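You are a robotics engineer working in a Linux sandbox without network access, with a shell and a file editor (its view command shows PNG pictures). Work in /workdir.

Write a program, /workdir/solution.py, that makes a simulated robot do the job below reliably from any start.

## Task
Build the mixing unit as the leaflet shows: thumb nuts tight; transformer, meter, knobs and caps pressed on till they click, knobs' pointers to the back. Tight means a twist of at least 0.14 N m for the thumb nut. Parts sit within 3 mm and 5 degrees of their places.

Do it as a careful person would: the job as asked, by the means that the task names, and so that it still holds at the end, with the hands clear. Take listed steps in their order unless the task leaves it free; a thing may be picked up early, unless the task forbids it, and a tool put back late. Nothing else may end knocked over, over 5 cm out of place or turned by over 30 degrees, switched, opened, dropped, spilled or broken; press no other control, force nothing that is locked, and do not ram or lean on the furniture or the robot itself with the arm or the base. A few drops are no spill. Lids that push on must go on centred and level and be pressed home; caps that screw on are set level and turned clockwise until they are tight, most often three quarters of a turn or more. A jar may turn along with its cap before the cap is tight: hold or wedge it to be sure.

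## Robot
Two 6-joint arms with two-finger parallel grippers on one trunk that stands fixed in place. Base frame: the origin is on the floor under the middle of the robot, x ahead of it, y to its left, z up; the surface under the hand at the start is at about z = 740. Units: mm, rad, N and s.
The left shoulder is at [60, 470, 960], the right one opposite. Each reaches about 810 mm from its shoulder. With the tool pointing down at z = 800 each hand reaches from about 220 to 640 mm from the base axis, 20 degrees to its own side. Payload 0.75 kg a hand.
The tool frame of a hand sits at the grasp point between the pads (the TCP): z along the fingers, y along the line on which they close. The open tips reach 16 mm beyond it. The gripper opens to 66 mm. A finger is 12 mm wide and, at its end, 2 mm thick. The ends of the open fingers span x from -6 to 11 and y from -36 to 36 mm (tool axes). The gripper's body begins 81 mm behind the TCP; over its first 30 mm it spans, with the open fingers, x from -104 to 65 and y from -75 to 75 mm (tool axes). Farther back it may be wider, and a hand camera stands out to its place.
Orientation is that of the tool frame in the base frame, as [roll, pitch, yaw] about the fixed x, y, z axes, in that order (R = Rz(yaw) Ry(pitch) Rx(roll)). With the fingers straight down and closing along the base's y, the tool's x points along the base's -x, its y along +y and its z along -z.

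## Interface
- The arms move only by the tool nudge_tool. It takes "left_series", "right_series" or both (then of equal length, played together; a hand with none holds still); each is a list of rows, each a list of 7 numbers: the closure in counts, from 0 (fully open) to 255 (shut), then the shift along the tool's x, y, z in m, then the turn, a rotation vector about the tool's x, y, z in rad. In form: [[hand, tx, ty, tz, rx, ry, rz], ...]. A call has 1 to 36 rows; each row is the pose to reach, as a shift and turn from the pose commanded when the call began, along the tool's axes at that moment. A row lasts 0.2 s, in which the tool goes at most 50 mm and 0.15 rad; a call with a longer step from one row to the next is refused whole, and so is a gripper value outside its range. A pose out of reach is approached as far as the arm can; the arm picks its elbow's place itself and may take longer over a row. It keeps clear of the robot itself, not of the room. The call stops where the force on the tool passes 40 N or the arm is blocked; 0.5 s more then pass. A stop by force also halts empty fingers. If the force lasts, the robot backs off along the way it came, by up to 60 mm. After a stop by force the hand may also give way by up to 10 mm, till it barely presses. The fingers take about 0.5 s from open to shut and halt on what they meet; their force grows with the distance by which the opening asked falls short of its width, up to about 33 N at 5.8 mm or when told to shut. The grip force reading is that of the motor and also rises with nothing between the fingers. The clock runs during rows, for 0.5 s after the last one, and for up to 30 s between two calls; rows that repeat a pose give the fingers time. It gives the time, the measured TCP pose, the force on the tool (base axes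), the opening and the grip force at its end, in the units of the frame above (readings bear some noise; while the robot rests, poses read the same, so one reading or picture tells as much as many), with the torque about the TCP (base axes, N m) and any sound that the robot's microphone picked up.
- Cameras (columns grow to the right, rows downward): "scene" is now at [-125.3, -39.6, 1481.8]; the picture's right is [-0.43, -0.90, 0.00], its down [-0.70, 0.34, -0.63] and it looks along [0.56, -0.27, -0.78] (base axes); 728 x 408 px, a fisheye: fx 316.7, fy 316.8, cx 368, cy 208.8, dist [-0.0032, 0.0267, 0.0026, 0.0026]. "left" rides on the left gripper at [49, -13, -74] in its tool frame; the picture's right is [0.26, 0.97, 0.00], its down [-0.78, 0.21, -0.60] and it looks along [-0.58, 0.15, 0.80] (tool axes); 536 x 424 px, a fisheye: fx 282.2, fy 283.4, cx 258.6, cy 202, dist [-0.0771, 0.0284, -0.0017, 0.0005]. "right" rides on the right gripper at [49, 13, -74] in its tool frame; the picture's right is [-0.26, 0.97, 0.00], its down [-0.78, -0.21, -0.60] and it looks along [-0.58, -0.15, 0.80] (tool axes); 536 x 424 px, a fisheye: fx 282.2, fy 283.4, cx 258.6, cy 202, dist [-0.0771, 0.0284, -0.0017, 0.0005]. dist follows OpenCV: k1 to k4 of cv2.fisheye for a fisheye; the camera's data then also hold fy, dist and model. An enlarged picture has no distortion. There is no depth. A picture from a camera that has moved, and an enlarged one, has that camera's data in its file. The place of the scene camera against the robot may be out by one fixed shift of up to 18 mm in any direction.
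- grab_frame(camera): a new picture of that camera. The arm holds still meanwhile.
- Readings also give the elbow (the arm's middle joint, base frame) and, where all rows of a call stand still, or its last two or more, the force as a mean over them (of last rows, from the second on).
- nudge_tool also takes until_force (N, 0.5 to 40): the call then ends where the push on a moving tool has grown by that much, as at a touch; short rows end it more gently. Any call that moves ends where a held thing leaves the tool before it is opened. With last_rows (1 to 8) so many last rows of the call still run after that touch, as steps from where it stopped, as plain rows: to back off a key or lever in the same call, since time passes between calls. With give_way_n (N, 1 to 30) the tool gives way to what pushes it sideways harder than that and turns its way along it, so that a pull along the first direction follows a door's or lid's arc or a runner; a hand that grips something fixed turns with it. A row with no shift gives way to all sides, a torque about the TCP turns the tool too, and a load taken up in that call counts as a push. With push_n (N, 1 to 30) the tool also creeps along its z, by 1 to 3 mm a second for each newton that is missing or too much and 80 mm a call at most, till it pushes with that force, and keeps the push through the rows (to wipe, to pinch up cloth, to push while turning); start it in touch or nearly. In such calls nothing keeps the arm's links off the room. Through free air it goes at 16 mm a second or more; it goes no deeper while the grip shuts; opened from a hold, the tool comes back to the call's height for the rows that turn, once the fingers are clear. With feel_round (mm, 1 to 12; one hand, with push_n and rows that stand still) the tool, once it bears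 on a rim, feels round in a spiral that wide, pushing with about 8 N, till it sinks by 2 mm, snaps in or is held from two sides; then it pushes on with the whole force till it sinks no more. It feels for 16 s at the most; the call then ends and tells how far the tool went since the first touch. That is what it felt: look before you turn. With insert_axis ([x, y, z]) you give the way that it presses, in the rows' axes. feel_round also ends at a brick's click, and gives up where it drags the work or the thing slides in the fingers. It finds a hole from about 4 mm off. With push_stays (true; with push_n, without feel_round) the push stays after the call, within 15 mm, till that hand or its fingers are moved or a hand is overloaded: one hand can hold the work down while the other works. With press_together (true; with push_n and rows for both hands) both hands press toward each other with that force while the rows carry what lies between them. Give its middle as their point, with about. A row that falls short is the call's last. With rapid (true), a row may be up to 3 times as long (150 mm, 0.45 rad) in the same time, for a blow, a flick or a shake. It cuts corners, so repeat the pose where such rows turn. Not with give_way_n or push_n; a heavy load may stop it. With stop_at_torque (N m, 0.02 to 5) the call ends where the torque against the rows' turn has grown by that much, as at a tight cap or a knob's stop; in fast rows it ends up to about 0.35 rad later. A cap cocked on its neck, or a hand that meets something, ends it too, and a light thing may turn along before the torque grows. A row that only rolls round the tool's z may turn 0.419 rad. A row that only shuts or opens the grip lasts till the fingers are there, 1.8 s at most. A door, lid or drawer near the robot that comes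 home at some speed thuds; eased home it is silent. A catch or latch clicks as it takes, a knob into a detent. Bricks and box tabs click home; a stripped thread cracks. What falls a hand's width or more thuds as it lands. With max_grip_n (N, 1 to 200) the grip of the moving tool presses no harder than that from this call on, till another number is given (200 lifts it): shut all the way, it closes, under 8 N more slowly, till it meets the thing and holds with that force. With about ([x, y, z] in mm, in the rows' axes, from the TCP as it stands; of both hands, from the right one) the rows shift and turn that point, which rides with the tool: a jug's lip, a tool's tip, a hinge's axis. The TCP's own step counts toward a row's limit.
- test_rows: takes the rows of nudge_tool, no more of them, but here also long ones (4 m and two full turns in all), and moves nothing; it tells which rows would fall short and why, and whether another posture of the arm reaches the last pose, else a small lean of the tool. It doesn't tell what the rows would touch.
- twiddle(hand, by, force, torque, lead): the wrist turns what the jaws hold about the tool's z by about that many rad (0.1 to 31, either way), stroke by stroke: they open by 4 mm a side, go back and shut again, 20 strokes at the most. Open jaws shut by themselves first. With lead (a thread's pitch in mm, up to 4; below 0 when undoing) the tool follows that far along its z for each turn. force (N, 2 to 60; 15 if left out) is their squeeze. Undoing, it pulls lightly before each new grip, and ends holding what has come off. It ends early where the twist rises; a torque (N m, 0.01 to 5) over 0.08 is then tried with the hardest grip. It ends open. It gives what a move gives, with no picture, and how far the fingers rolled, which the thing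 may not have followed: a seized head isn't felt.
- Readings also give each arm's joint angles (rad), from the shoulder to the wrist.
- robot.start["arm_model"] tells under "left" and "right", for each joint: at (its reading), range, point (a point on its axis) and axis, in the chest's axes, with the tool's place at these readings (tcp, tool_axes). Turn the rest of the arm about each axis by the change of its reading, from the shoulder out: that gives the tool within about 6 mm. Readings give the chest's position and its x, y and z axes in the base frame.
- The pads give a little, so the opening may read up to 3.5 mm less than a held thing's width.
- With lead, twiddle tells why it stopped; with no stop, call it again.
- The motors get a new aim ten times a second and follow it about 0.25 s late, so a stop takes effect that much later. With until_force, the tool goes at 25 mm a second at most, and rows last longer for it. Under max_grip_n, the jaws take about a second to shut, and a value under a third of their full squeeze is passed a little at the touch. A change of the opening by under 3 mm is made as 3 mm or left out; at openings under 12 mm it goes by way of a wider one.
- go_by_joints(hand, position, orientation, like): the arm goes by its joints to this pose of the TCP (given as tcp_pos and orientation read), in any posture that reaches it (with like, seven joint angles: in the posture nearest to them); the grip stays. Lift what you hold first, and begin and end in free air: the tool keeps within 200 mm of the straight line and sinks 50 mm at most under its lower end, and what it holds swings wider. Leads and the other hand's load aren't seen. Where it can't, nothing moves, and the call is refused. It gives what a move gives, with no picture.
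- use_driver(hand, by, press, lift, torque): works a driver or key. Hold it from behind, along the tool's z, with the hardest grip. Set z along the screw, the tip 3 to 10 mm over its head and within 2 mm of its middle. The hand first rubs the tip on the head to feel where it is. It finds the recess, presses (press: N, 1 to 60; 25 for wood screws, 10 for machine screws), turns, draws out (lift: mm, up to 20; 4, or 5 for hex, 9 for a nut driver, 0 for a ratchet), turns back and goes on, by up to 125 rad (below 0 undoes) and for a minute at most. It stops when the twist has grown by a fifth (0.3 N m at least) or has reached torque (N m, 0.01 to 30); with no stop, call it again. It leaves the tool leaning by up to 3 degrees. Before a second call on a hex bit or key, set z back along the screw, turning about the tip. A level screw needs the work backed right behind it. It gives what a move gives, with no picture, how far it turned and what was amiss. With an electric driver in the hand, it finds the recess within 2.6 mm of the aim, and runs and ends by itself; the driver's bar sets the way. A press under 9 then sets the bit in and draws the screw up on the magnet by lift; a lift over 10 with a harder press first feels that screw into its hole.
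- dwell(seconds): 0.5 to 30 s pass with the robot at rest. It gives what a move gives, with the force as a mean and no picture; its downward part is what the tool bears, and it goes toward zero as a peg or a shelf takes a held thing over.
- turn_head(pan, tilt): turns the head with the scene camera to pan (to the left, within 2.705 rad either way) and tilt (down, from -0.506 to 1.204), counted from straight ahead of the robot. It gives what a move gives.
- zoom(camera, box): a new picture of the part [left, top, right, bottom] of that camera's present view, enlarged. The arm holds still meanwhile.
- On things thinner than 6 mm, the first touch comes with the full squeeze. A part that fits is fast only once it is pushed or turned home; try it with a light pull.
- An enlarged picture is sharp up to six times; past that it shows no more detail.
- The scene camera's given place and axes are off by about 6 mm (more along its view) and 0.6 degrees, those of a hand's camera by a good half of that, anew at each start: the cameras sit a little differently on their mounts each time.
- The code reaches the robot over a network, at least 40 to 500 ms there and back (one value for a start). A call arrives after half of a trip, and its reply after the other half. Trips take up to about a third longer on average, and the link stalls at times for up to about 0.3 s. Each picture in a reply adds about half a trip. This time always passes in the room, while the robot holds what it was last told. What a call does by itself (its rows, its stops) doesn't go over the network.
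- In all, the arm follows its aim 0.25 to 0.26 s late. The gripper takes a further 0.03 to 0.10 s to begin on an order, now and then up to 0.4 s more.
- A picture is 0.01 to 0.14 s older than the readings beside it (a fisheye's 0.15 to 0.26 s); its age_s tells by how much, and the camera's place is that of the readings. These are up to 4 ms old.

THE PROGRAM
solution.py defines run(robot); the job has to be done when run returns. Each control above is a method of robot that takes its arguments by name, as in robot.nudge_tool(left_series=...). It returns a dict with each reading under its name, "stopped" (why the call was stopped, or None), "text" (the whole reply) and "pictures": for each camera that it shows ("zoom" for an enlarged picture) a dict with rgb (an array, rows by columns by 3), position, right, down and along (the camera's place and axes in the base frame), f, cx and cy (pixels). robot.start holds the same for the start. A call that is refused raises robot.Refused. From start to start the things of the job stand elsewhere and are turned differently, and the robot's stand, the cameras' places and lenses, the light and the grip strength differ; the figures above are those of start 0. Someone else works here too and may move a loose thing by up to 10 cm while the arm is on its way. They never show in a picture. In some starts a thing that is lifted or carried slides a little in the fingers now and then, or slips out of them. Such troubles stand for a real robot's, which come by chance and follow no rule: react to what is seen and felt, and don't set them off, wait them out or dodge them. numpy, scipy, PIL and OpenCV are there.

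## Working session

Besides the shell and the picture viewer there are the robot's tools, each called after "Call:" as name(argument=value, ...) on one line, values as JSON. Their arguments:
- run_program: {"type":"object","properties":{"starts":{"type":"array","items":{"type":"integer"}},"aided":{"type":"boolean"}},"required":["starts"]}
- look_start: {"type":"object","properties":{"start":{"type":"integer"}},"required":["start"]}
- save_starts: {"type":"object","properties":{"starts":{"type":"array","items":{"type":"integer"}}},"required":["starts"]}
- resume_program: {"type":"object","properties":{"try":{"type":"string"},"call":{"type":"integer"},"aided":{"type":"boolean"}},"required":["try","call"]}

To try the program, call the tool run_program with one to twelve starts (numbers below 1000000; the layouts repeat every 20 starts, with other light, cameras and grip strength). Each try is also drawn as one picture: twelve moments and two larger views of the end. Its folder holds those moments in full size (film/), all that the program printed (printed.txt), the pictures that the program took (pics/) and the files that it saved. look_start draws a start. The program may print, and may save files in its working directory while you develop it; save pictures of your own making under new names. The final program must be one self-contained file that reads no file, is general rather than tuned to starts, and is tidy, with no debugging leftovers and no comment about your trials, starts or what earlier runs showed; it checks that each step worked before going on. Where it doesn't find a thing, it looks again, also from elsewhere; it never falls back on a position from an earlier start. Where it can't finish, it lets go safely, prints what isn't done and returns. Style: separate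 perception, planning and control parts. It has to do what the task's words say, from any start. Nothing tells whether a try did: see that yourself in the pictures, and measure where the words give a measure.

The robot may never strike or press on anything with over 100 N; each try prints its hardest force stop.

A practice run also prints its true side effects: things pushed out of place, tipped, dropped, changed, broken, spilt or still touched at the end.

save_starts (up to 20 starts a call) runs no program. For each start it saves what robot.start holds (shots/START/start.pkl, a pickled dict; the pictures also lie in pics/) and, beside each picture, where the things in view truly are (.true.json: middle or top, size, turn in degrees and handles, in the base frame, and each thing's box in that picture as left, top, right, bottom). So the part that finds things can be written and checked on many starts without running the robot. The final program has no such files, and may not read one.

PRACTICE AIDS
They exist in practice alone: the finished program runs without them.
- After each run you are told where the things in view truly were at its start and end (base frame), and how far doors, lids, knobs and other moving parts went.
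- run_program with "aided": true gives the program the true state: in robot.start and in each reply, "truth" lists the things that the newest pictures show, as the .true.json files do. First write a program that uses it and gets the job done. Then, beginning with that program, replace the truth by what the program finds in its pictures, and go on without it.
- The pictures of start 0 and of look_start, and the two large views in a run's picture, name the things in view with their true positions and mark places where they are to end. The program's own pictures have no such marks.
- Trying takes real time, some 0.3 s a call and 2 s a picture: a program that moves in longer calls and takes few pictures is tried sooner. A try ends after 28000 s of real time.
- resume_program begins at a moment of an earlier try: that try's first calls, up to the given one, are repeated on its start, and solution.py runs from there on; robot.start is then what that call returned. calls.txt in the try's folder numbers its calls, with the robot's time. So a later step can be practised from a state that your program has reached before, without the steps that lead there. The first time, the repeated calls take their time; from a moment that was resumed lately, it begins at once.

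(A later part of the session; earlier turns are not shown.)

```bash
cd /workdir && cat src/h_control.py src/i_survey.py src/j_parts.py
```

```text
# =====================================================================================
# Control: moving one soft arm to true poses
# =====================================================================================

STIFFNESS = np.array([90.0, 330.0, 300.0, 25.0, 130.0, 10.0])
SCATTER = np.array([0.9, 1.5, 3.0, 1.5, 2.5, 1.7]) * 1e-3
NO_LOAD = (np.zeros(3), np.zeros(3))
ROW_SHIFT, ROW_TURN, MOST_ROWS = 48.0, 0.14, 36


class Arm:
    """One arm with its hand. Its joints stop short of their aims, so each move allows for that lag."""

    def __init__(self, robot, name):
        self.robot, self.name = robot, name
        self.linkage = Linkage(name)
        self.calibration = Calibration(self.linkage)
        self.reply = robot.start
        self.read = self.aim = self._read_pose()
        self.closure = 0
        self.trim = np.zeros((2, 6))
        self.load = NO_LOAD
        self.clicks = 0

    def reading(self, key):
        return self.reply[f"{self.name}_{key}"]

    def _read_pose(self):
        return pose(Rotation.from_euler("xyz", self.reading("orientation")).as_matrix(), self.reading("tcp_pos"))

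    def _take(self, reply, aim):
        """Notes a reply; gives whether the call ran to its end."""
        self.reply = reply
        self.read = self._read_pose()
        self.aim = self.read if reply["stopped"] or aim is None else aim
        self.clicks += "click" in reply["text"].lower()
        return not reply["stopped"]

    @property
    def joints(self):
        return self.linkage.inverse(self.read)

    @property
    def tool(self):
        return self.calibration.true_pose(self.joints)

    @property
    def shoulder(self):
        return self.linkage.shoulder + self.calibration.errors[:3]

    @property
    def opening(self):
        return self.reading("opening")

    def jacobian(self, q, point):
        origins, axes, read = self.linkage.frames(q)
        return twists(origins, axes, apply(read, point))

    def give(self, q, point, force):
        """How far each joint yields to a force in N on a point of the tool."""
        return force @ self.jacobian(q, point)[:3] / 1000 / STIFFNESS

    def lag(self, q, way):
        """Where each joint comes to rest against its aim when it moves this way (1, -1, or 0 for not at all)."""
        reach = norm(self.linkage.wrist_offset(self.linkage.forward(q))[:2])
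        sag = np.array([0, 4.5 + 0.0335 * reach, 5, 0, 1, 0]) * 1e-3 + self.give(q, *self.load)
        friction = np.array([2.3, 4.5 + 0.018 * reach, 6, 2.8, 4, 2.5]) * 1e-3
        return sag - way * friction + ((1 + way) * self.trim[0] + (1 - way) * self.trim[1]) / 2

    def send(self, aims, **options):
        """Runs rows to these commanded poses, with more rows where a step is too long."""
        path = [self.aim]
        for T in aims:
            shift, turn = gap(T, path[-1])
            n = int(max(shift / ROW_SHIFT, turn / ROW_TURN)) + 1
            path += [blend(path[-1], T, k / n) for k in range(1, n + 1)]
        for first in range(1, len(path), MOST_ROWS):
            chunk = path[first:first + MOST_ROWS]
            rows = [[int(self.closure), *(D[:3, 3] / 1000).tolist(), *rotvec(D).tolist()]
                    for D in inv(self.aim) @ np.array(chunk)]
            if not self._take(self.robot.nudge_tool(**{f"{self.name}_series": rows}, **options), chunk[-1]):
                return False
        return True

    def swing(self, q):
        """Goes through free air by the joints."""
        way = np.tanh((q - self.joints) / 0.05)
        aim = self.linkage.forward(q - self.lag(q, way))
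        return self._take(self.robot.go_by_joints(
            hand=self.name, position=aim[:3, 3].tolist(),
            orientation=Rotation.from_matrix(aim[:3, :3]).as_euler("xyz").tolist(),
            like=np.insert(q, 2, 0.0).tolist()), aim)

    def follow(self, path, push=0.0, free=True):
        """Leads the joints along a path, with a downward push that grows to so many N.

        At the end the aims go back to the middle of the friction, where the joints do not creep.
        """
        stops = np.array([self.joints, *path])
        ways = np.sign(np.diff(stops, axis=0)) * (np.ptp(stops, axis=0) > 3e-4)
        aims = [q - self.lag(q, way) for q, way in zip(stops, [ways[0], *ways])]
        pushes = push * np.array([0.25, 0.5, 0.75, 1, 1, 1, 0.5] if push else [0])
        aims += [aims[-1] + self.give(stops[-1], PAD, -force * EZ) for force in pushes]
        aims += [stops[-1] - self.lag(stops[-1], 0)]
        done = self.send([self.linkage.forward(q) for q in aims])
        if done and free:
            miss = np.clip(self.joints - stops[-1], -0.01, 0.01)
            self.trim += 0.3 * miss * np.array([ways[-1] > 0, ways[-1] < 0])
        return done

    def glide(self, T, stride=12.0, **how):
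        """Goes straight to a true pose, and slows down towards it."""
        start = self.tool
        shift, turn = gap(T, start)
        shares = 1 - np.linspace(1, 0, int(max(shift, 200 * turn) / stride) + 3)[1:] ** 2
        return self.follow([self.calibration.joints_for(blend(start, T, share)) for share in shares], **how)

    def settle(self, T, point=PAD, lever=25.0, within=0.0, tries=5):
        """Sets a point of the tool right for a dip, with the few joints that do it best.

        A turn counts as much as it moves something lever mm from the point.
        """
        for _ in range(tries):
            q = self.joints
            J = self.jacobian(q, point)
            weights = np.diag([1, 1, 0.35, lever / 2, lever / 2, lever])
            weights[:2, 2] = -J[:2, 1] / J[2, 1]
            wanted = weights @ difference(T @ pose(p=point), self.tool @ pose(p=point))
            choices = []
            for used in grid(*[(0, 1)] * 6):
                A = weights @ J * used
                step = np.linalg.solve(A.T @ A + 100 * np.eye(6), A.T @ wanted)
                choices.append((norm(A @ step - wanted) ** 2 + norm(A * SCATTER) ** 2 + 100 * step @ step, step))
            step = min(choices, key=lambda choice: choice[0])[1]
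            log('      settle', wanted, step * 1e3)
            if norm(wanted) < within or not step.any():
                break
            self.follow([q + 0.7 * step, q + step])

    def dipped(self, q, depth):
        """The joints after the shoulder alone has lowered the tool; no other move is as true to its line."""
        return q - np.eye(6)[1] * depth / self.jacobian(q, PAD)[2, 1]

    def before_dip(self, T, depth):
        return self.calibration.true_pose(self.dipped(self.calibration.joints_for(T), -depth))

    def dip(self, depth):
        q = self.joints
        return self.follow([self.dipped(q, d) for d in np.linspace(0, depth, int(abs(depth) / 2.5) + 2)[1:]], free=False)

    def sink(self, depth, push=0.0):
        """Goes straight down from where it is, as far as it can."""
        return self.glide(shifted(self.tool, -depth * EZ), 4.0, push=push, free=False)

    def slacken(self):
        return self.send([self.linkage.forward(self.joints - self.lag(self.joints, 0))])

    def open_to(self, opening):
        self.closure = int(np.clip(round(255 * (1 - opening / FULL_OPENING)), 0, 255))
        return self.send([self.aim] * 3)

    def shut(self):
        self.open_to(0.0)
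        return self.opening


# =====================================================================================
# Perception: the survey of the table from the head
# =====================================================================================

FLAT = [5, 5, 0.05, 1e-4, 1e-4, 0.03]


class Fixture:
    """The case, the board or the panel. Its outline is a rectangle of this size at the height of its rim."""

    def __init__(self, name, shape, size, rim, weight):
        self.name, self.shape, self.size, self.rim, self.weight = name, shape, size, rim, weight
        self.T = None


def nearest_first(pictures, point):
    """The pictures that show a point, the one with it nearest to its middle first."""
    return sorted((p for p in pictures if p.inside(p.project(point), -80)),
                  key=lambda p: norm(p.project(point) - p.size / 2))


def find_mat(wide):
    fits = [locate(MAT, T, [wide], [12, 12, 12, 0.012, 0.012, 0.03], 4)
            for T in rectangles_in(wide, MAT_TOP, MAT_SIZE, (450, -250), 750, cell=5.0)]
    return max(fits, key=lambda f: f.score)


def find_fixture(fixture, wide, tiles, mat, sigma):
    """The best fit of the case, the board or the panel that lies anywhere on the mat."""
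    shape, size, rim = fixture.shape, fixture.size, fixture.rim
    level = mat[2, 3]
    fits = []
    for T in rectangles_in(wide, level + rim, size, mat[:3, 3], 560, keep=5, cell=4.0):
        for half_turn in (0, np.pi):
            start = shifted(T, -rim * EZ) @ pose(rz(half_turn))
            views = nearest_first(tiles, start[:3, 3])
            if views:
                fits.append(locate(shape, start, views, sigma, 12))
            if fits and fits[-1].score > 0.8:
                return fits[-1]
    return max(fits, key=lambda f: f.score, default=None)


def levelling(resting, eye):
    """The change of the world that puts these sizes and poses level on top of the mat."""
    points = np.vstack([apply(T, [(i * size[0] / 2, j * size[1] / 2, 0) for i in (1, -1) for j in (1, -1)])
                        for size, T in resting])
    middle = points.mean(0)
    normal = np.linalg.svd(points - middle)[2][2]
    change = turned(np.eye(4), turn_onto(normal * np.sign(normal[2]), EZ), eye)
    return shifted(change, EZ * (MAT_TOP - apply(change, middle)[2]))


def laid_flat(T, level=MAT_TOP):
    return flat_pose(T[0, 3], T[1, 3], level, heading(T[:, 0]))


# =====================================================================================
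# Perception: finding the small parts, and telling what they are and how they lie
# =====================================================================================

HUES = {"red": (-70, 11), "orange": (11, 37), "yellow": (37, 80), "green": (80, 180), "blue": (180, 290)}


class Part:
    """A small part as last seen. Its margins tell how sure it is which end is its top, and where it points."""

    def __init__(self, kind, colour, T, score=0.0, merit=0.0):
        self.kind, self.colour, self.T, self.score, self.merit = kind, colour, T, score, merit
        self.shape = kind.shape
        self.end_margin = self.spin_margin = 0.0

    @property
    def centre(self):
        return apply(self.T, self.kind.middle)

    @property
    def tilt(self):
        return angle_between(self.T[:3, 2], EZ)

    @property
    def name(self):
        return f"{self.colour} {self.kind.name}" if self.kind in (KNOB, CAP) else self.kind.name


def beyond_mat(mat, points):
    """How far points lie outside the mat's edges, along its length and its width."""
    return np.abs(apply(inv(mat), points)[..., :2]) - np.array(MAT_SIZE) / 2


def ground_level(mat, points, margin=0.0):
    return np.where(beyond_mat(mat, points).max(-1) < margin, MAT_TOP, TABLE_TOP)


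def settled(kind, T, eye, mat):
    """The pose, slid along the line of sight, at which a part rests on the mat or the table."""
    ray = unit(eye - apply(T, kind.middle))
    for _ in range(2):
        skin = apply(T, kind.skin)
        T = shifted(T, ray * (ground_level(mat, skin, -2.0) - skin[:, 2]).max() / ray[2])
    return T


def resting_turns(kind, mat, point):
    """The turns in which a part may rest at a point: level, or slanting from an edge of the mat nearby."""
    level = [rz(yaw) @ R for R in kind.resting_turns()
             for yaw in np.arange(0, np.pi, 12 * DEG)[:1 if kind.is_round and abs(R[2, 2]) > 0.5 else None]]
    turns = list(level)
    side = np.sign(apply(inv(mat), point))
    for axis, beyond in enumerate(beyond_mat(mat, point)):
        if -6 < beyond < 22:
            edge = np.cross(EZ, side[axis] * mat[:3, axis])
            turns += [rot(edge * slant * DEG) @ R for slant in (18, 38) for R in level]
    return turns


def colour_at(picture, kind, T):
    """The name of the colour that a part shows on its upper side."""
    top = np.r_[apply(T, kind.middle)[:2], apply(T, kind.skin)[:, 2].max() - 1]
    spots = top + grid(*[np.linspace(-5, 5, 7)] * 2, [0])
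    rgb = np.median(picture.sample(picture.project(spots)), 0)
    hue = cv2.cvtColor(rgb[None, None], cv2.COLOR_RGB2HSV)[0, 0, 0]
    name = next(name for name, (low, high) in HUES.items() if (hue - low) % 360 < high - low)
    richness = np.ptp(rgb) / (rgb.max() + 1)
    if richness < 0.28:
        return "black" if rgb.max() < 190 else "yellow"
    return "black" if richness < 0.52 and rgb.max() < 150 and name in ("red", "orange") else name


def mark_evidence(shape, poses, picture):
    """For each pose, how many of the shape's marks show, less those that should show and do not."""
    light, dark, facing = (np.array([shape.marks[:, i] @ T[:3, :3].T + T[:3, 3] * (i < 2) for T in poses])
                           for i in range(3))
    squareness = np.clip(5 * (unit(picture.camera[:3, 3] - light) * facing).sum(2) - 0.7, 0, 1)
    squareness *= picture.sees(light.reshape(-1, 3)).reshape(squareness.shape)
    light, dark = (picture.sample(picture.project(spots)).min(2) for spots in (light, dark))
    contrast = (light - dark) / (light + dark + 20)
    return 3 * (squareness * (np.clip(contrast / 0.1 - 1, -1, 1) + 0.2 * contrast)).sum(1)


def evidence(shape, T, picture):
    """The length in mm of the shape's edges that a picture shows, less a share of those that it lacks."""
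    outline = Outline(shape, T, picture)
    if not len(outline.index):
        return 0.0
    outline.find_edges(3)
    found = outline.misfit(T, 3.0)[1]
    worth = (1 - CHANCE) * found * np.maximum(outline.weights, 1) - CHANCE * (1 - found) * outline.weights
    return worth @ outline.lengths + mark_evidence(shape, [T], picture)[0]


def both_ends(kind, T, picture):
    """For either end as the top: the spin that suits the marks best, and by what margin."""
    ends = []
    for turns in kind.turns:
        merits = mark_evidence(kind.shape, T @ turns, picture)
        best = turns[merits.argmax()]
        others = turns[:, :3, 0] @ best[:3, 0] < 0.85
        ends.append((T @ best, merits.max() - merits[others].max(initial=-99)))
    return ends


def rough_poses(kind, view, point, mat, reach):
    """The poses near a point at which the plain body of a part lies best on edges."""
    steps = np.linspace(-reach, reach, 23) * view.scale
    shifts = grid(steps, steps)
    found = []
    for R in resting_turns(kind, mat, point):
        T = settled(kind, pose(R, point - R @ kind.middle), view.camera[:3, 3], mat)
        outline = Outline(kind.plain, T, view)
        if len(outline.index) > 10:
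            scores = outline.shift_scores(shifts)
            aside = turn_onto(view.rays(view.centre), view.rays(view.centre + shifts[scores.argmax()]))
            found.append((scores.max(), turned(T, aside, view.camera[:3, 3])))
    return [T for _, T in sorted(found, key=lambda item: -item[0])[:12] if colour_at(view, kind, T) in kind.colours]


def refined(kind, T, view, mat, shape):
    T = settled(kind, T, view.camera[:3, 3], mat)
    lean = 0.004 if abs(T[2, 2]) > 0.9995 else 0.1
    return fit_edges(shape, T, [view], [3, 3, 0.7, lean, lean, 0.2], (6, 4, 3), apply(T, kind.middle))


def as_part(kind, T, view, mat):
    """The part whose plain body lies at T, the right way round."""
    parts = []
    for start, spin_margin in both_ends(kind, T, view):
        fit = refined(kind, start, view, mat, kind.shape)
        parts.append(Part(kind, colour_at(view, kind, fit.T), fit.T, fit.score, evidence(kind.shape, fit.T, view)))
        parts[-1].spin_margin = spin_margin
        parts[-1].merit -= 12 * (fit.T[2, 2] < -0.6)
    other, part = sorted(parts, key=lambda part: part.merit)
    part.end_margin = part.merit - other.merit
    return part


def recognise(picture, point, mat, expected=None):
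    """The part that lies near a point, or None. In doubt it is of the expected kind."""
    view = Cutout(picture, point, 92, 3.0)
    bodies = []
    for kind in KINDS:
        for T in distinct(rough_poses(kind, view, point, mat, 0.5 * kind.size.max() - 1), 4, 4, 0.45):
            T = refined(kind, T, view, mat, kind.plain).T
            bodies.append((evidence(kind.plain, T, view) + 12 * (kind is expected), kind, T))
    bodies.sort(key=lambda body: -body[0])
    parts = [as_part(kind, T, view, mat) for kind in KINDS
             for T in distinct([T for merit, k, T in bodies if k is kind and merit > bodies[0][0] - 25], 2, 2, 0.2)]
    return max((part for part in parts if part.colour in part.kind.colours),
               key=lambda part: part.merit + 12 * (part.kind is expected), default=None)


def nearest_turn(kind, T, like):
    """Of the poses in which a part looks as it does at T, the one that is turned most like another."""
    if not kind.period:
        return pose(turn_onto(like[:3, 2], T[:3, 2]) @ like[:3, :3], T[:3, 3])
    return min((T @ pose(rz(spin)) for spin in np.arange(0, 6.28, kind.period)), key=lambda P: gap(P, like)[1])


def track(kind, T, picture, sigma, reach):
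    """The fit of a part that is within reach mm of a pose, with the same end up."""
    middle = apply(T, kind.middle)
    view = Cutout(picture, middle, 2 * reach + 1.6 * kind.size.max(), 4.5)
    rolls = (0.0,) if kind.is_round else (0.0, 0.2, -0.2)
    found = locate(kind.plain, T, [view], sigma, reach * view.scale, rolls, middle).T
    if kind.period == 2 * np.pi:
        turns = found @ kind.turns[0]
        merits = mark_evidence(kind.shape, turns, view)
        found = turns[merits.argmax()] if merits.max() > max(merits[0] + 3, 8) else found
    prior = pose(found[:3, :3], middle - found[:3, :3] @ kind.middle)
    return fit_edges(kind.shape, found, [view], sigma, (6, 4, 3), middle, prior)


def spots_in(picture, mat, cell=2.0):
    """Places on the table at which something stands out from both the row and the column that it lies in."""
    xs, ys = np.arange(-270, 230, cell), np.arange(-540, 600, cell)
    plan = apply(mat, grid(xs, ys, [6])).reshape(len(ys), len(xs), 3)
    pixels = picture.project(plan)
    view = picture.sample(pixels, picture.even)
    oddness = np.minimum(*(np.linalg.norm(view - np.median([np.roll(view, 5 * k, axis) for k in range(-5, 6)], 0), axis=2)
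                           for axis in (0, 1)))
    oddness = cv2.GaussianBlur(np.clip(oddness - 12, 0, 50) * picture.inside(pixels), (0, 0), 6 / cell)
    peaks = (oddness == cv2.dilate(oddness, np.ones((9, 9)))) & (oddness > 7)
    points = plan[peaks][np.argsort(-oddness[peaks])]
    local = apply(inv(mat), points)[:, :2]
    return points[((local > TABLE_AREA[0]) & (local < TABLE_AREA[1])).all(1) & picture.sees(points + EZ * 6)]
```

```bash
cd /workdir && cat src/k_planning.py src/l_grips.py src/m_bench.py
```

```text
# =====================================================================================
# Planning: what an arm can reach without touching anything, and the way there
# =====================================================================================

WRIST_REACH = 596.0
JOINT_MARGIN = np.array([0.1, 0.04, 0.1, 0.1, 0.1, 0.15])


def finger_skin():
    """Rows of x, z and outward distance that cover a finger."""
    rows = []
    for z in (TIP, 14, 10, 5, 0, -7, -15, -25, -35, -46, -58, -70):
        front = np.interp(z, (-81, -46, -30, TIP), (22, 28, 18.3, 9.1))
        back = np.interp(z, (-50, TIP), (-25, -1))
        thick = np.interp(z, (-30, TIP), (18.4, 1.6))
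        rows += [(x, z, outward) for x in np.linspace(back, front, 3 if z > -10 else 5) for outward in (0, thick)]
    return np.array(rows)


FINGER_SKIN = finger_skin()
HAND_SKIN = np.vstack([grid(np.linspace(-104, 65, 13), np.linspace(-75, 75, 11), [-81]),
                       grid(np.linspace(-104, 65, 7), [-75, 75], [-111]),
                       grid([-104, 65], np.linspace(-50, 50, 5), [-111]),
                       grid([38, 63], [-25, 0, 25], [-64])])


def finger_points(opening):
    return np.hstack([finger_point(side, opening, *FINGER_SKIN.T) for side in (1, -1)]).T


def distance_to(obstacles, points, near=60.0):
    """The least distance from the points to the obstacles, up to near."""
    least = near
    for shape, T in obstacles:
        local = (points - T[:3, 3]) @ T[:3, :3]
        close = local[((local > shape.bounds[0] - least) & (local < shape.bounds[1] + least)).all(1)]
        if len(close):
            least = min(least, shape.distance(close).min())
    return least


def arm_room(arm, T, obstacles, near=30.0):
    """The room left round the body of the hand and the forearm when the tool is at T."""
    elbow, wrist = arm.linkage.frames(arm.linkage.inverse(T))[0][2:4]
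    links = np.vstack([np.linspace(elbow, wrist, 13), np.linspace(wrist, apply(T, (0, 0, -125)), 4)])
    return min(distance_to(obstacles, apply(T, HAND_SKIN), near), distance_to(obstacles, links, near + 38) - 38)


def arm_blockers(arm):
    """Rough shapes for what an arm hides from the head."""
    joints, _, T = arm.linkage.frames(arm.joints)
    chain = [joints[0] - EZ * 150, joints[0], joints[2], joints[3], apply(T, (0, 0, -90))]
    blockers = [(hand_shape(arm.opening), arm.tool, 10.0)]
    for a, b in zip(chain, chain[1:]):
        link = Shape(1e3)
        link.cylinder(0, 0, -40, norm(b - a) + 40, 105)
        blockers.append((link, pose(turn_onto(EZ, b - a), a), 0.0))
    return blockers


def finger_room(T, opening, obstacles, near=30.0):
    return distance_to(obstacles, apply(T, finger_points(opening)), near)


def joint_room(arm, T):
    """How far, in rad, a pose is from the ends of the joints' ranges; negative where it is out of reach."""
    T = shifted(T, arm.linkage.shoulder - arm.shoulder)
    spare = WRIST_REACH - norm(arm.linkage.wrist_offset(T))
    if spare < 0:
        return spare
    q = arm.linkage.inverse(T)
    return min((q - JOINT_RANGE[:, 0] - JOINT_MARGIN).min(), (JOINT_RANGE[:, 1] - q - JOINT_MARGIN).min(),
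               q[4] - 0.3, 1.7 - abs(q[3]))


def is_free(arm, T, opening, obstacles, room):
    return (joint_room(arm, T) > 0 and arm_room(arm, T, obstacles, room) >= room
            and finger_room(T, opening, obstacles, room) >= room)


def bearing(arm, point):
    return heading(point - arm.linkage.shoulder)


def view_pose(mount, point, distance, R, through=(14, 0, 16)):
    """The tool's pose at which its camera sees a point from this far, in line with a point of the tool."""
    eye = mount[:3, 3]
    return pose(R, point - R @ (eye + unit(through - eye) * distance))


def drawn_in(arm, towards, radius, height):
    return pose(tool_axes(towards), (arm.linkage.shoulder + rz(towards) @ (radius, 0, 0)) * (1, 1, 0) + EZ * height)


def way_room(arm, start, goal, obstacles, load):
    """The least room along the joints' straight way between two poses."""
    a, b = arm.linkage.inverse(start), arm.linkage.inverse(goal)
    shift, turn = gap(start, goal)
    carried = np.vstack([finger_points(arm.opening), *load])
    return min(min(arm_room(arm, T, obstacles), distance_to(obstacles, apply(T, carried), 30))
               for T in map(arm.linkage.forward, np.linspace(a, b, int(max(shift / 25, turn / 0.15)) + 3)))


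def route(arm, goal, obstacles, load=()):
    """Poses that lead from where the arm is to the goal, as clear of the obstacles as its ends are."""
    start = arm.tool
    needed = min(20, *(0.7 * way_room(arm, T, T, obstacles, load) for T in (start, goal)))
    raised = [shifted(T, EZ * max(890 - T[2, 3], 0)) for T in (start, goal)]
    raised = [T if joint_room(arm, T) > 0 else end for T, end in zip(raised, (start, goal))]
    near = [drawn_in(arm, bearing(arm, T[:3, 3]), 270, 960) for T in (start, goal)]
    middle = drawn_in(arm, arm.linkage.sense * 50 * DEG, 400, 950)
    choices = [[], raised[1:], raised[:1], raised, [middle], [raised[0], middle, raised[1]], near[:1], near[1:], near,
               [raised[0], *near, raised[1]]]
    best = (-np.inf, None)
    for stops in choices:
        poses = [start, *stops, goal]
        room = min(way_room(arm, a, b, obstacles, load) for a, b in zip(poses, poses[1:]))
        best = max(best, (room, poses[1:]), key=lambda item: item[0])
        if room >= needed:
            break
    return best[1] if best[0] > min(needed, 3) - 1e-6 else None


def calibration_views(arm, mount, targets, obstacles, count):
    """Pairs of a target and a pose that sees it, in postures as unlike each other as can be."""
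    random = np.random.default_rng(0)
    views = []
    for _ in range(500):
        target = targets[random.integers(len(targets))]
        point = target.T[:3, 3] + EZ * 15
        ahead = bearing(arm, point)
        R = tool_axes(ahead + random.uniform(-2.6, 2.6), random.uniform(0, 40 * DEG), random.uniform(-np.pi, np.pi))
        T = view_pose(mount, point, random.uniform(200, 330), R)
        steep = unit(apply(T, mount[:3, 3]) - point)[2] > 0.62
        if steep and is_free(arm, T, FULL_OPENING, obstacles, 45):
            views.append((target, T))
    joints = np.array([arm.linkage.inverse(T) for _, T in views]) * (2, 2, 1.5, 1, 1, 0.4)
    chosen = [int(np.linalg.norm(joints - joints.mean(0), axis=1).argmin())]
    while len(chosen) < min(count, len(views)):
        chosen.append(int(np.linalg.norm(joints[:, None] - joints[chosen], axis=2).min(1).argmax()))
    return [views[i] for i in chosen]


# =====================================================================================
# Planning: how to hold a thing, where to put it down, and from where to look at it
# =====================================================================================

HOVER, FINGER_GAP = 38.0, 9.0
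UPRIGHT_LEANS = np.array([0, 12, -12, 24, -24, 34]) * DEG
TURNING_LEANS = np.outer([1, -1], [0, 12, 24, 34, 42, 49, 56, 64, 75, 90, 110, 130, 150, 180]).ravel()[1:-1] * DEG
Plan = namedtuple("Plan", "cost grip goal")


class Grip:
    """The pose of the tool in the frame of the thing that it holds, and the width between the fingers."""

    def __init__(self, point, yaw, lean, width, cost=0.0, depth=0.0, pad=PAD):
        R = tool_axes(yaw, lean, yaw)
        self.G = pose(R, point + R[:, 2] * depth - R @ pad)
        self.yaw, self.width, self.cost = yaw, width, cost
        self.opening = None


def board_grips(name):
    """Grips on flat bodies nearly level with the board's middle, across which it can't swing."""
    point, width = ((*MASTER_AT, 5.5), 15.7) if name == "right" else ((-14, CHANNELS["red"], 6.5), 11.7)
    for lean in np.arange(-32, 37, 4) * DEG:
        for yaw in (0, np.pi):
            yield Grip(point + EZ * 4 * abs(lean), yaw, lean, width)


def panel_grips():
    for x in (-32, 32):
        for yaw in (0, np.pi):
            for lean in (0, 10 * DEG):
                yield Grip(np.array([x, -117, 8]), yaw, lean, 8.0, 0.1 * (x > 0))


def part_grips(part, leans, pad=PAD):
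    """Grips on the sides of a part, leaning about the line on which the fingers close."""
    kind = part.kind
    spins = heading(part.T[2, :3]) + np.arange(0, 360, 20) * DEG if kind.is_round else np.arange(4) * np.pi / 2
    deepest = min(4.0, kind.middle[2] - 5)
    for spin in spins:
        crosswise = kind.period > 0 and abs(np.cos(spin)) < 0.45
        width = kind.size[0 if crosswise else 1]
        for lean in leans:
            for less in (0, 2.2, 4.4):
                yield Grip(kind.middle, spin, lean, width, 0.06 * less ** 2 + 0.25 * crosswise, deepest - less, pad)


def as_held(grip, T):
    """Where a thing that lay at T in the tool's frame lies once the fingers have squared it and drawn it between them."""
    point = apply(grip.G, PAD)
    T = turned(T, turn_onto(T[:3, :3] @ grip.G[:3, 1], EY), apply(T, point))
    return shifted(T, -EY * apply(T, point)[1])


def way_up(T):
    """The direction nearest to straight up in which the open fingers leave what is between them."""
    return unit(EZ - T[2, 1] * T[:3, 1])


def awkwardness(arm, poses):
    """A cost for each pose of the tool: it grows with the lean, the stretch of the arm and the turn of the wrist."""
    wrists = poses[:, :3, 3] - poses[:, :3, 2] * HAND + EZ * HOVER - arm.shoulder
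    stretch = np.linalg.norm(wrists, axis=1)
    lean = np.arccos(np.clip(-poses[:, 2, 2], -1, 1))
    turn = wrap(np.arctan2(-poses[:, 0, 1], poses[:, 1, 1]) - np.arctan2(wrists[:, 1], wrists[:, 0]))
    cost = 0.2 * lean + (lean / 0.8) ** 2 + 0.03 * turn ** 2 + (np.maximum(stretch - 550, 0) / 60) ** 2
    return np.where((stretch < WRIST_REACH) & (lean < 1.0), cost, np.inf)


def can_reach_in(arm, T, opening, obstacles):
    """Whether the open hand can come down to a pose."""
    poses = [shifted(T, way_up(T) * height) for height in (0, 12, HOVER)]
    return (all(joint_room(arm, P) > 0 for P in poses)
            and all(finger_room(P, opening, obstacles, 3) > 2.2 and arm_room(arm, P, obstacles, 10) > 9 for P in poses))


def clear_above(T, opening, obstacles):
    """The pose over a grip at which the fingers are well clear of everything."""
    poses = [shifted(T, way_up(T) * height) for height in np.arange(HOVER, 90, 8)]
    return next((P for P in poses if finger_room(P, opening, obstacles) > 13), poses[-1])


def plan_carry(arm, start, grips, goals, around_start, around_goal):
    """The best grip and goal with which the arm can take a thing from its start and leave it, or None.

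    goals gives, for a grip, the poses at which the thing may be left and their costs.
    """
    options = []
    for grip in grips:
        taking = grip.cost + awkwardness(arm, (start @ grip.G)[None])[0]
        if np.isfinite(taking):
            poses, costs = goals(grip)
            costs = costs + taking + awkwardness(arm, poses @ grip.G)
            options += [(costs[i], grip, poses[i]) for i in np.argsort(costs)[:40] if np.isfinite(costs[i])]
    for cost, grip, goal in sorted(options, key=lambda option: option[0]):
        if grip.opening is None:
            grip.opening = next((grip.width + spare for spare in (13, 8)
                                 if can_reach_in(arm, start @ grip.G, grip.width + spare, around_start)), 0)
        if grip.opening and can_reach_in(arm, goal @ grip.G, grip.width + FINGER_GAP, around_goal):
            return Plan(cost, grip, goal)
    return None


def seat_goals(seat, period):
    """A seat in each of the turns that are as good."""
    poses = np.array([seat @ pose(rz(spin)) for spin in np.arange(0, 6.28, period or 20 * DEG)])
    return lambda grip: (poses, np.zeros(len(poses)))


def footprint(fixture, T):
    """Points that cover the underside of the case, the board or the panel."""
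    a, b = np.array(fixture.size) / 2
    return apply(T, grid(np.linspace(-a, a, 19), np.linspace(-b, b, 27), [5]))


def free_spots(arm, mat, things, near):
    """Clear places on the mat in easy reach of an arm, with a cost that grows as they are cramped or far from a point."""
    points = apply(mat, grid(np.arange(-145, 150, 10), np.arange(-410, 420, 10), [0]))
    reach = np.linalg.norm((points - arm.shoulder)[:, :2], axis=1)
    points = points[(reach > 280) & (reach < 572)]
    room = np.min([shape.distance(apply(inv(T), points + EZ * 6)) for shape, T in things], 0)
    costs = np.maximum(55 - room, 0) / 40 + np.linalg.norm(points - near, axis=1) / 250
    spots = []
    for i in np.argsort(costs):
        if len(spots) < 7 and room[i] > 26 and all(norm(points[i] - other) > 35 for other, _ in spots):
            spots.append((points[i], costs[i]))
    return spots


def resting_goals(arm, kind, spots):
    """A part on free spots: upright, so near to it that it tips up, or else lying with its top to the arm."""
    def goals(grip):
        poses, costs = [], []
        for tilt, cost in ((0, 0), (14, 0.2), (-14, 0.2), (90, 4), (-90, 4)):
            R = rz(grip.yaw) @ ry(tilt * DEG) @ rz(-grip.yaw)
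            T = pose(R, -R @ kind.middle * (1, 1, 0) - EZ * (kind.skin @ R.T)[:, 2].min())
            for spot, cramp in spots:
                turns = shifted(np.eye(4), spot) @ YAWS @ T
                away = np.arctan2(-turns[:, 1, 2], -turns[:, 0, 2]) - bearing(arm, spot)
                poses += [turns]
                costs += [cost + cramp + (abs(tilt) > 45) * (np.abs(wrap(away)) - 1.3) ** 2]
        return np.concatenate(poses), np.concatenate(costs)
    return goals


YAWS = np.array([pose(rz(yaw)) for yaw in np.arange(0, 360, 24) * DEG])


def plan_view(arm, mount, point, obstacles, side=None, distance=138.0, slant=32 * DEG):
    """A free pose from which the hand's camera sees a point at about this slant, from a given side or from any."""
    poses = np.array([view_pose(mount, point, distance, tool_axes(yaw, lean * DEG, yaw + aside * DEG))
                      for yaw in np.arange(0, 360, 20) * DEG for lean in (0, 12, 24, 36) for aside in (0, 60, -60, 180)])
    to_eye = unit(poses[:, :3, :3] @ mount[:3, 3] + poses[:, :3, 3] - point)
    if side is None:
        off = np.arccos(to_eye[:, 2]) - slant
    else:
        off = np.arccos(np.clip(to_eye @ (unit(side * (1, 1, 0)) * np.sin(slant) + EZ * np.cos(slant)), -1, 1))
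    costs = 0.5 * awkwardness(arm, poses) + 6 * off ** 2
    return next((poses[i] for i in np.argsort(costs)
                 if np.isfinite(costs[i]) and is_free(arm, poses[i], 50, obstacles, 15)), None)


# =====================================================================================
# The bench: the robot's hands and head, and what is known about the things on the table
# =====================================================================================


class Trouble(Exception):
    """A step did not go as planned; it may be tried again."""


class Bench:
    def __init__(self, robot):
        self.robot = robot
        self.head = Camera(robot, "scene")
        self.left, self.right = Hand(self, "left"), Hand(self, "right")
        self.hands = (self.left, self.right)
        self.mat = None
        self.case = Fixture("case", copy.deepcopy(CASE), (179.4, 259.2), CASE_RIM, 0.0)
        self.board = Fixture("board", BOARD, (150, 210), BOARD_THICKNESS, 1.0)
        self.panel = Fixture("panel", PANEL, (180, 260), PANEL_THICKNESS, 2.0)
        self.fixtures = [self.case, self.board, self.panel]
        self.parts = []
        self.doubts = []

    def things(self, *without):
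        """The shapes and poses of all that lies on the table."""
        return [(thing.shape, thing.T) for thing in self.fixtures + self.parts
                if thing not in without and all(thing is not hand.held for hand in self.hands)]

    def obstacles(self, *without):
        return [(ROOM, self.mat), (STAND, np.eye(4))] + self.things(*without)

    def set_up(self):
        for hand in (self.right, self.left):
            hand.draw_back()
        self.note_parts(self.map_table())
        for hand in self.hands:
            hand.calibrate()

    def head_pictures(self, wide):
        pictures = [self.head.enlarged(wide, apply(self.mat, (-20, y, 0)), 400) for y in (-350, -100, 150, 400)]
        for picture in pictures:
            picture.blockers = arm_blockers(self.left.arm) + arm_blockers(self.right.arm)
        return pictures

    def map_table(self):
        """Finds the mat and the three large things on it, and levels the head's camera by them."""
        for head in (None, (-0.3, 0.9), (-0.6, 0.8), (0.1, 0.8)):
            if head:
                self.robot.turn_head(pan=head[0], tilt=head[1])
            wide = self.head.wide()
            mat = find_mat(wide)
            if mat.score < 0.7:
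                continue
            self.mat = mat.T
            tiles = self.head_pictures(wide)
            resting = [(MAT_SIZE, fit_edges(MAT, mat.T, tiles, [12, 12, 12, 0.012, 0.012, 0.03], (12, 8, 5, 3)).T)]
            change = levelling(resting, wide.camera[:3, 3])
            self.head.correct(change, [wide, *tiles])
            mat = change @ resting[0][1]
            fits = {f: find_fixture(f, wide, tiles, mat, [5, 5, 2, 0.005, 0.005, 0.03]) for f in self.fixtures}
            log('map', [fit and round(fit.score, 2) for fit in fits.values()])
            if any(fit is None or fit.score < 0.55 for fit in fits.values()):
                continue
            change = levelling([(MAT_SIZE, mat)] + [(f.size, fit.T) for f, fit in fits.items()], wide.camera[:3, 3])
            self.head.correct(change, [wide, *tiles])
            self.mat = laid_flat(change @ mat)
            for fixture, fit in fits.items():
                T = laid_flat(change @ fit.T)
                fixture.T = fit_edges(fixture.shape, T, nearest_first(tiles, T[:3, 3]), FLAT, (4, 3)).T
            return tiles
        raise Trouble("the mat, the case, the board or the panel is not to be seen")

    def note_parts(self, pictures):
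        """Adds the small parts in these pictures that are not yet known, and the spots that it can't make out."""
        fixtures = [(fixture.shape, fixture.T) for fixture in self.fixtures]
        for picture in pictures:
            picture.blockers += [(shape, T, 1.0) for shape, T in fixtures]
        for picture in pictures:
            for point in spots_in(picture, self.mat):
                if (nearest_first(pictures, point)[0] is picture and distance_to(fixtures, point[None] - EZ * 6) > 6
                        and distance_to(self.things(), point[None]) > 4):
                    part = recognise(picture, point, self.mat)
                    if part and part.score > 0.65 and distance_to(self.things(), part.centre[None]) > 4:
                        self.parts.append(part)
                    else:
                        self.doubts.append((point, part))
        log('parts', [(p.name, p.centre.round().tolist(), round(p.tilt / DEG)) for p in self.parts], 'doubts', len(self.doubts))
```

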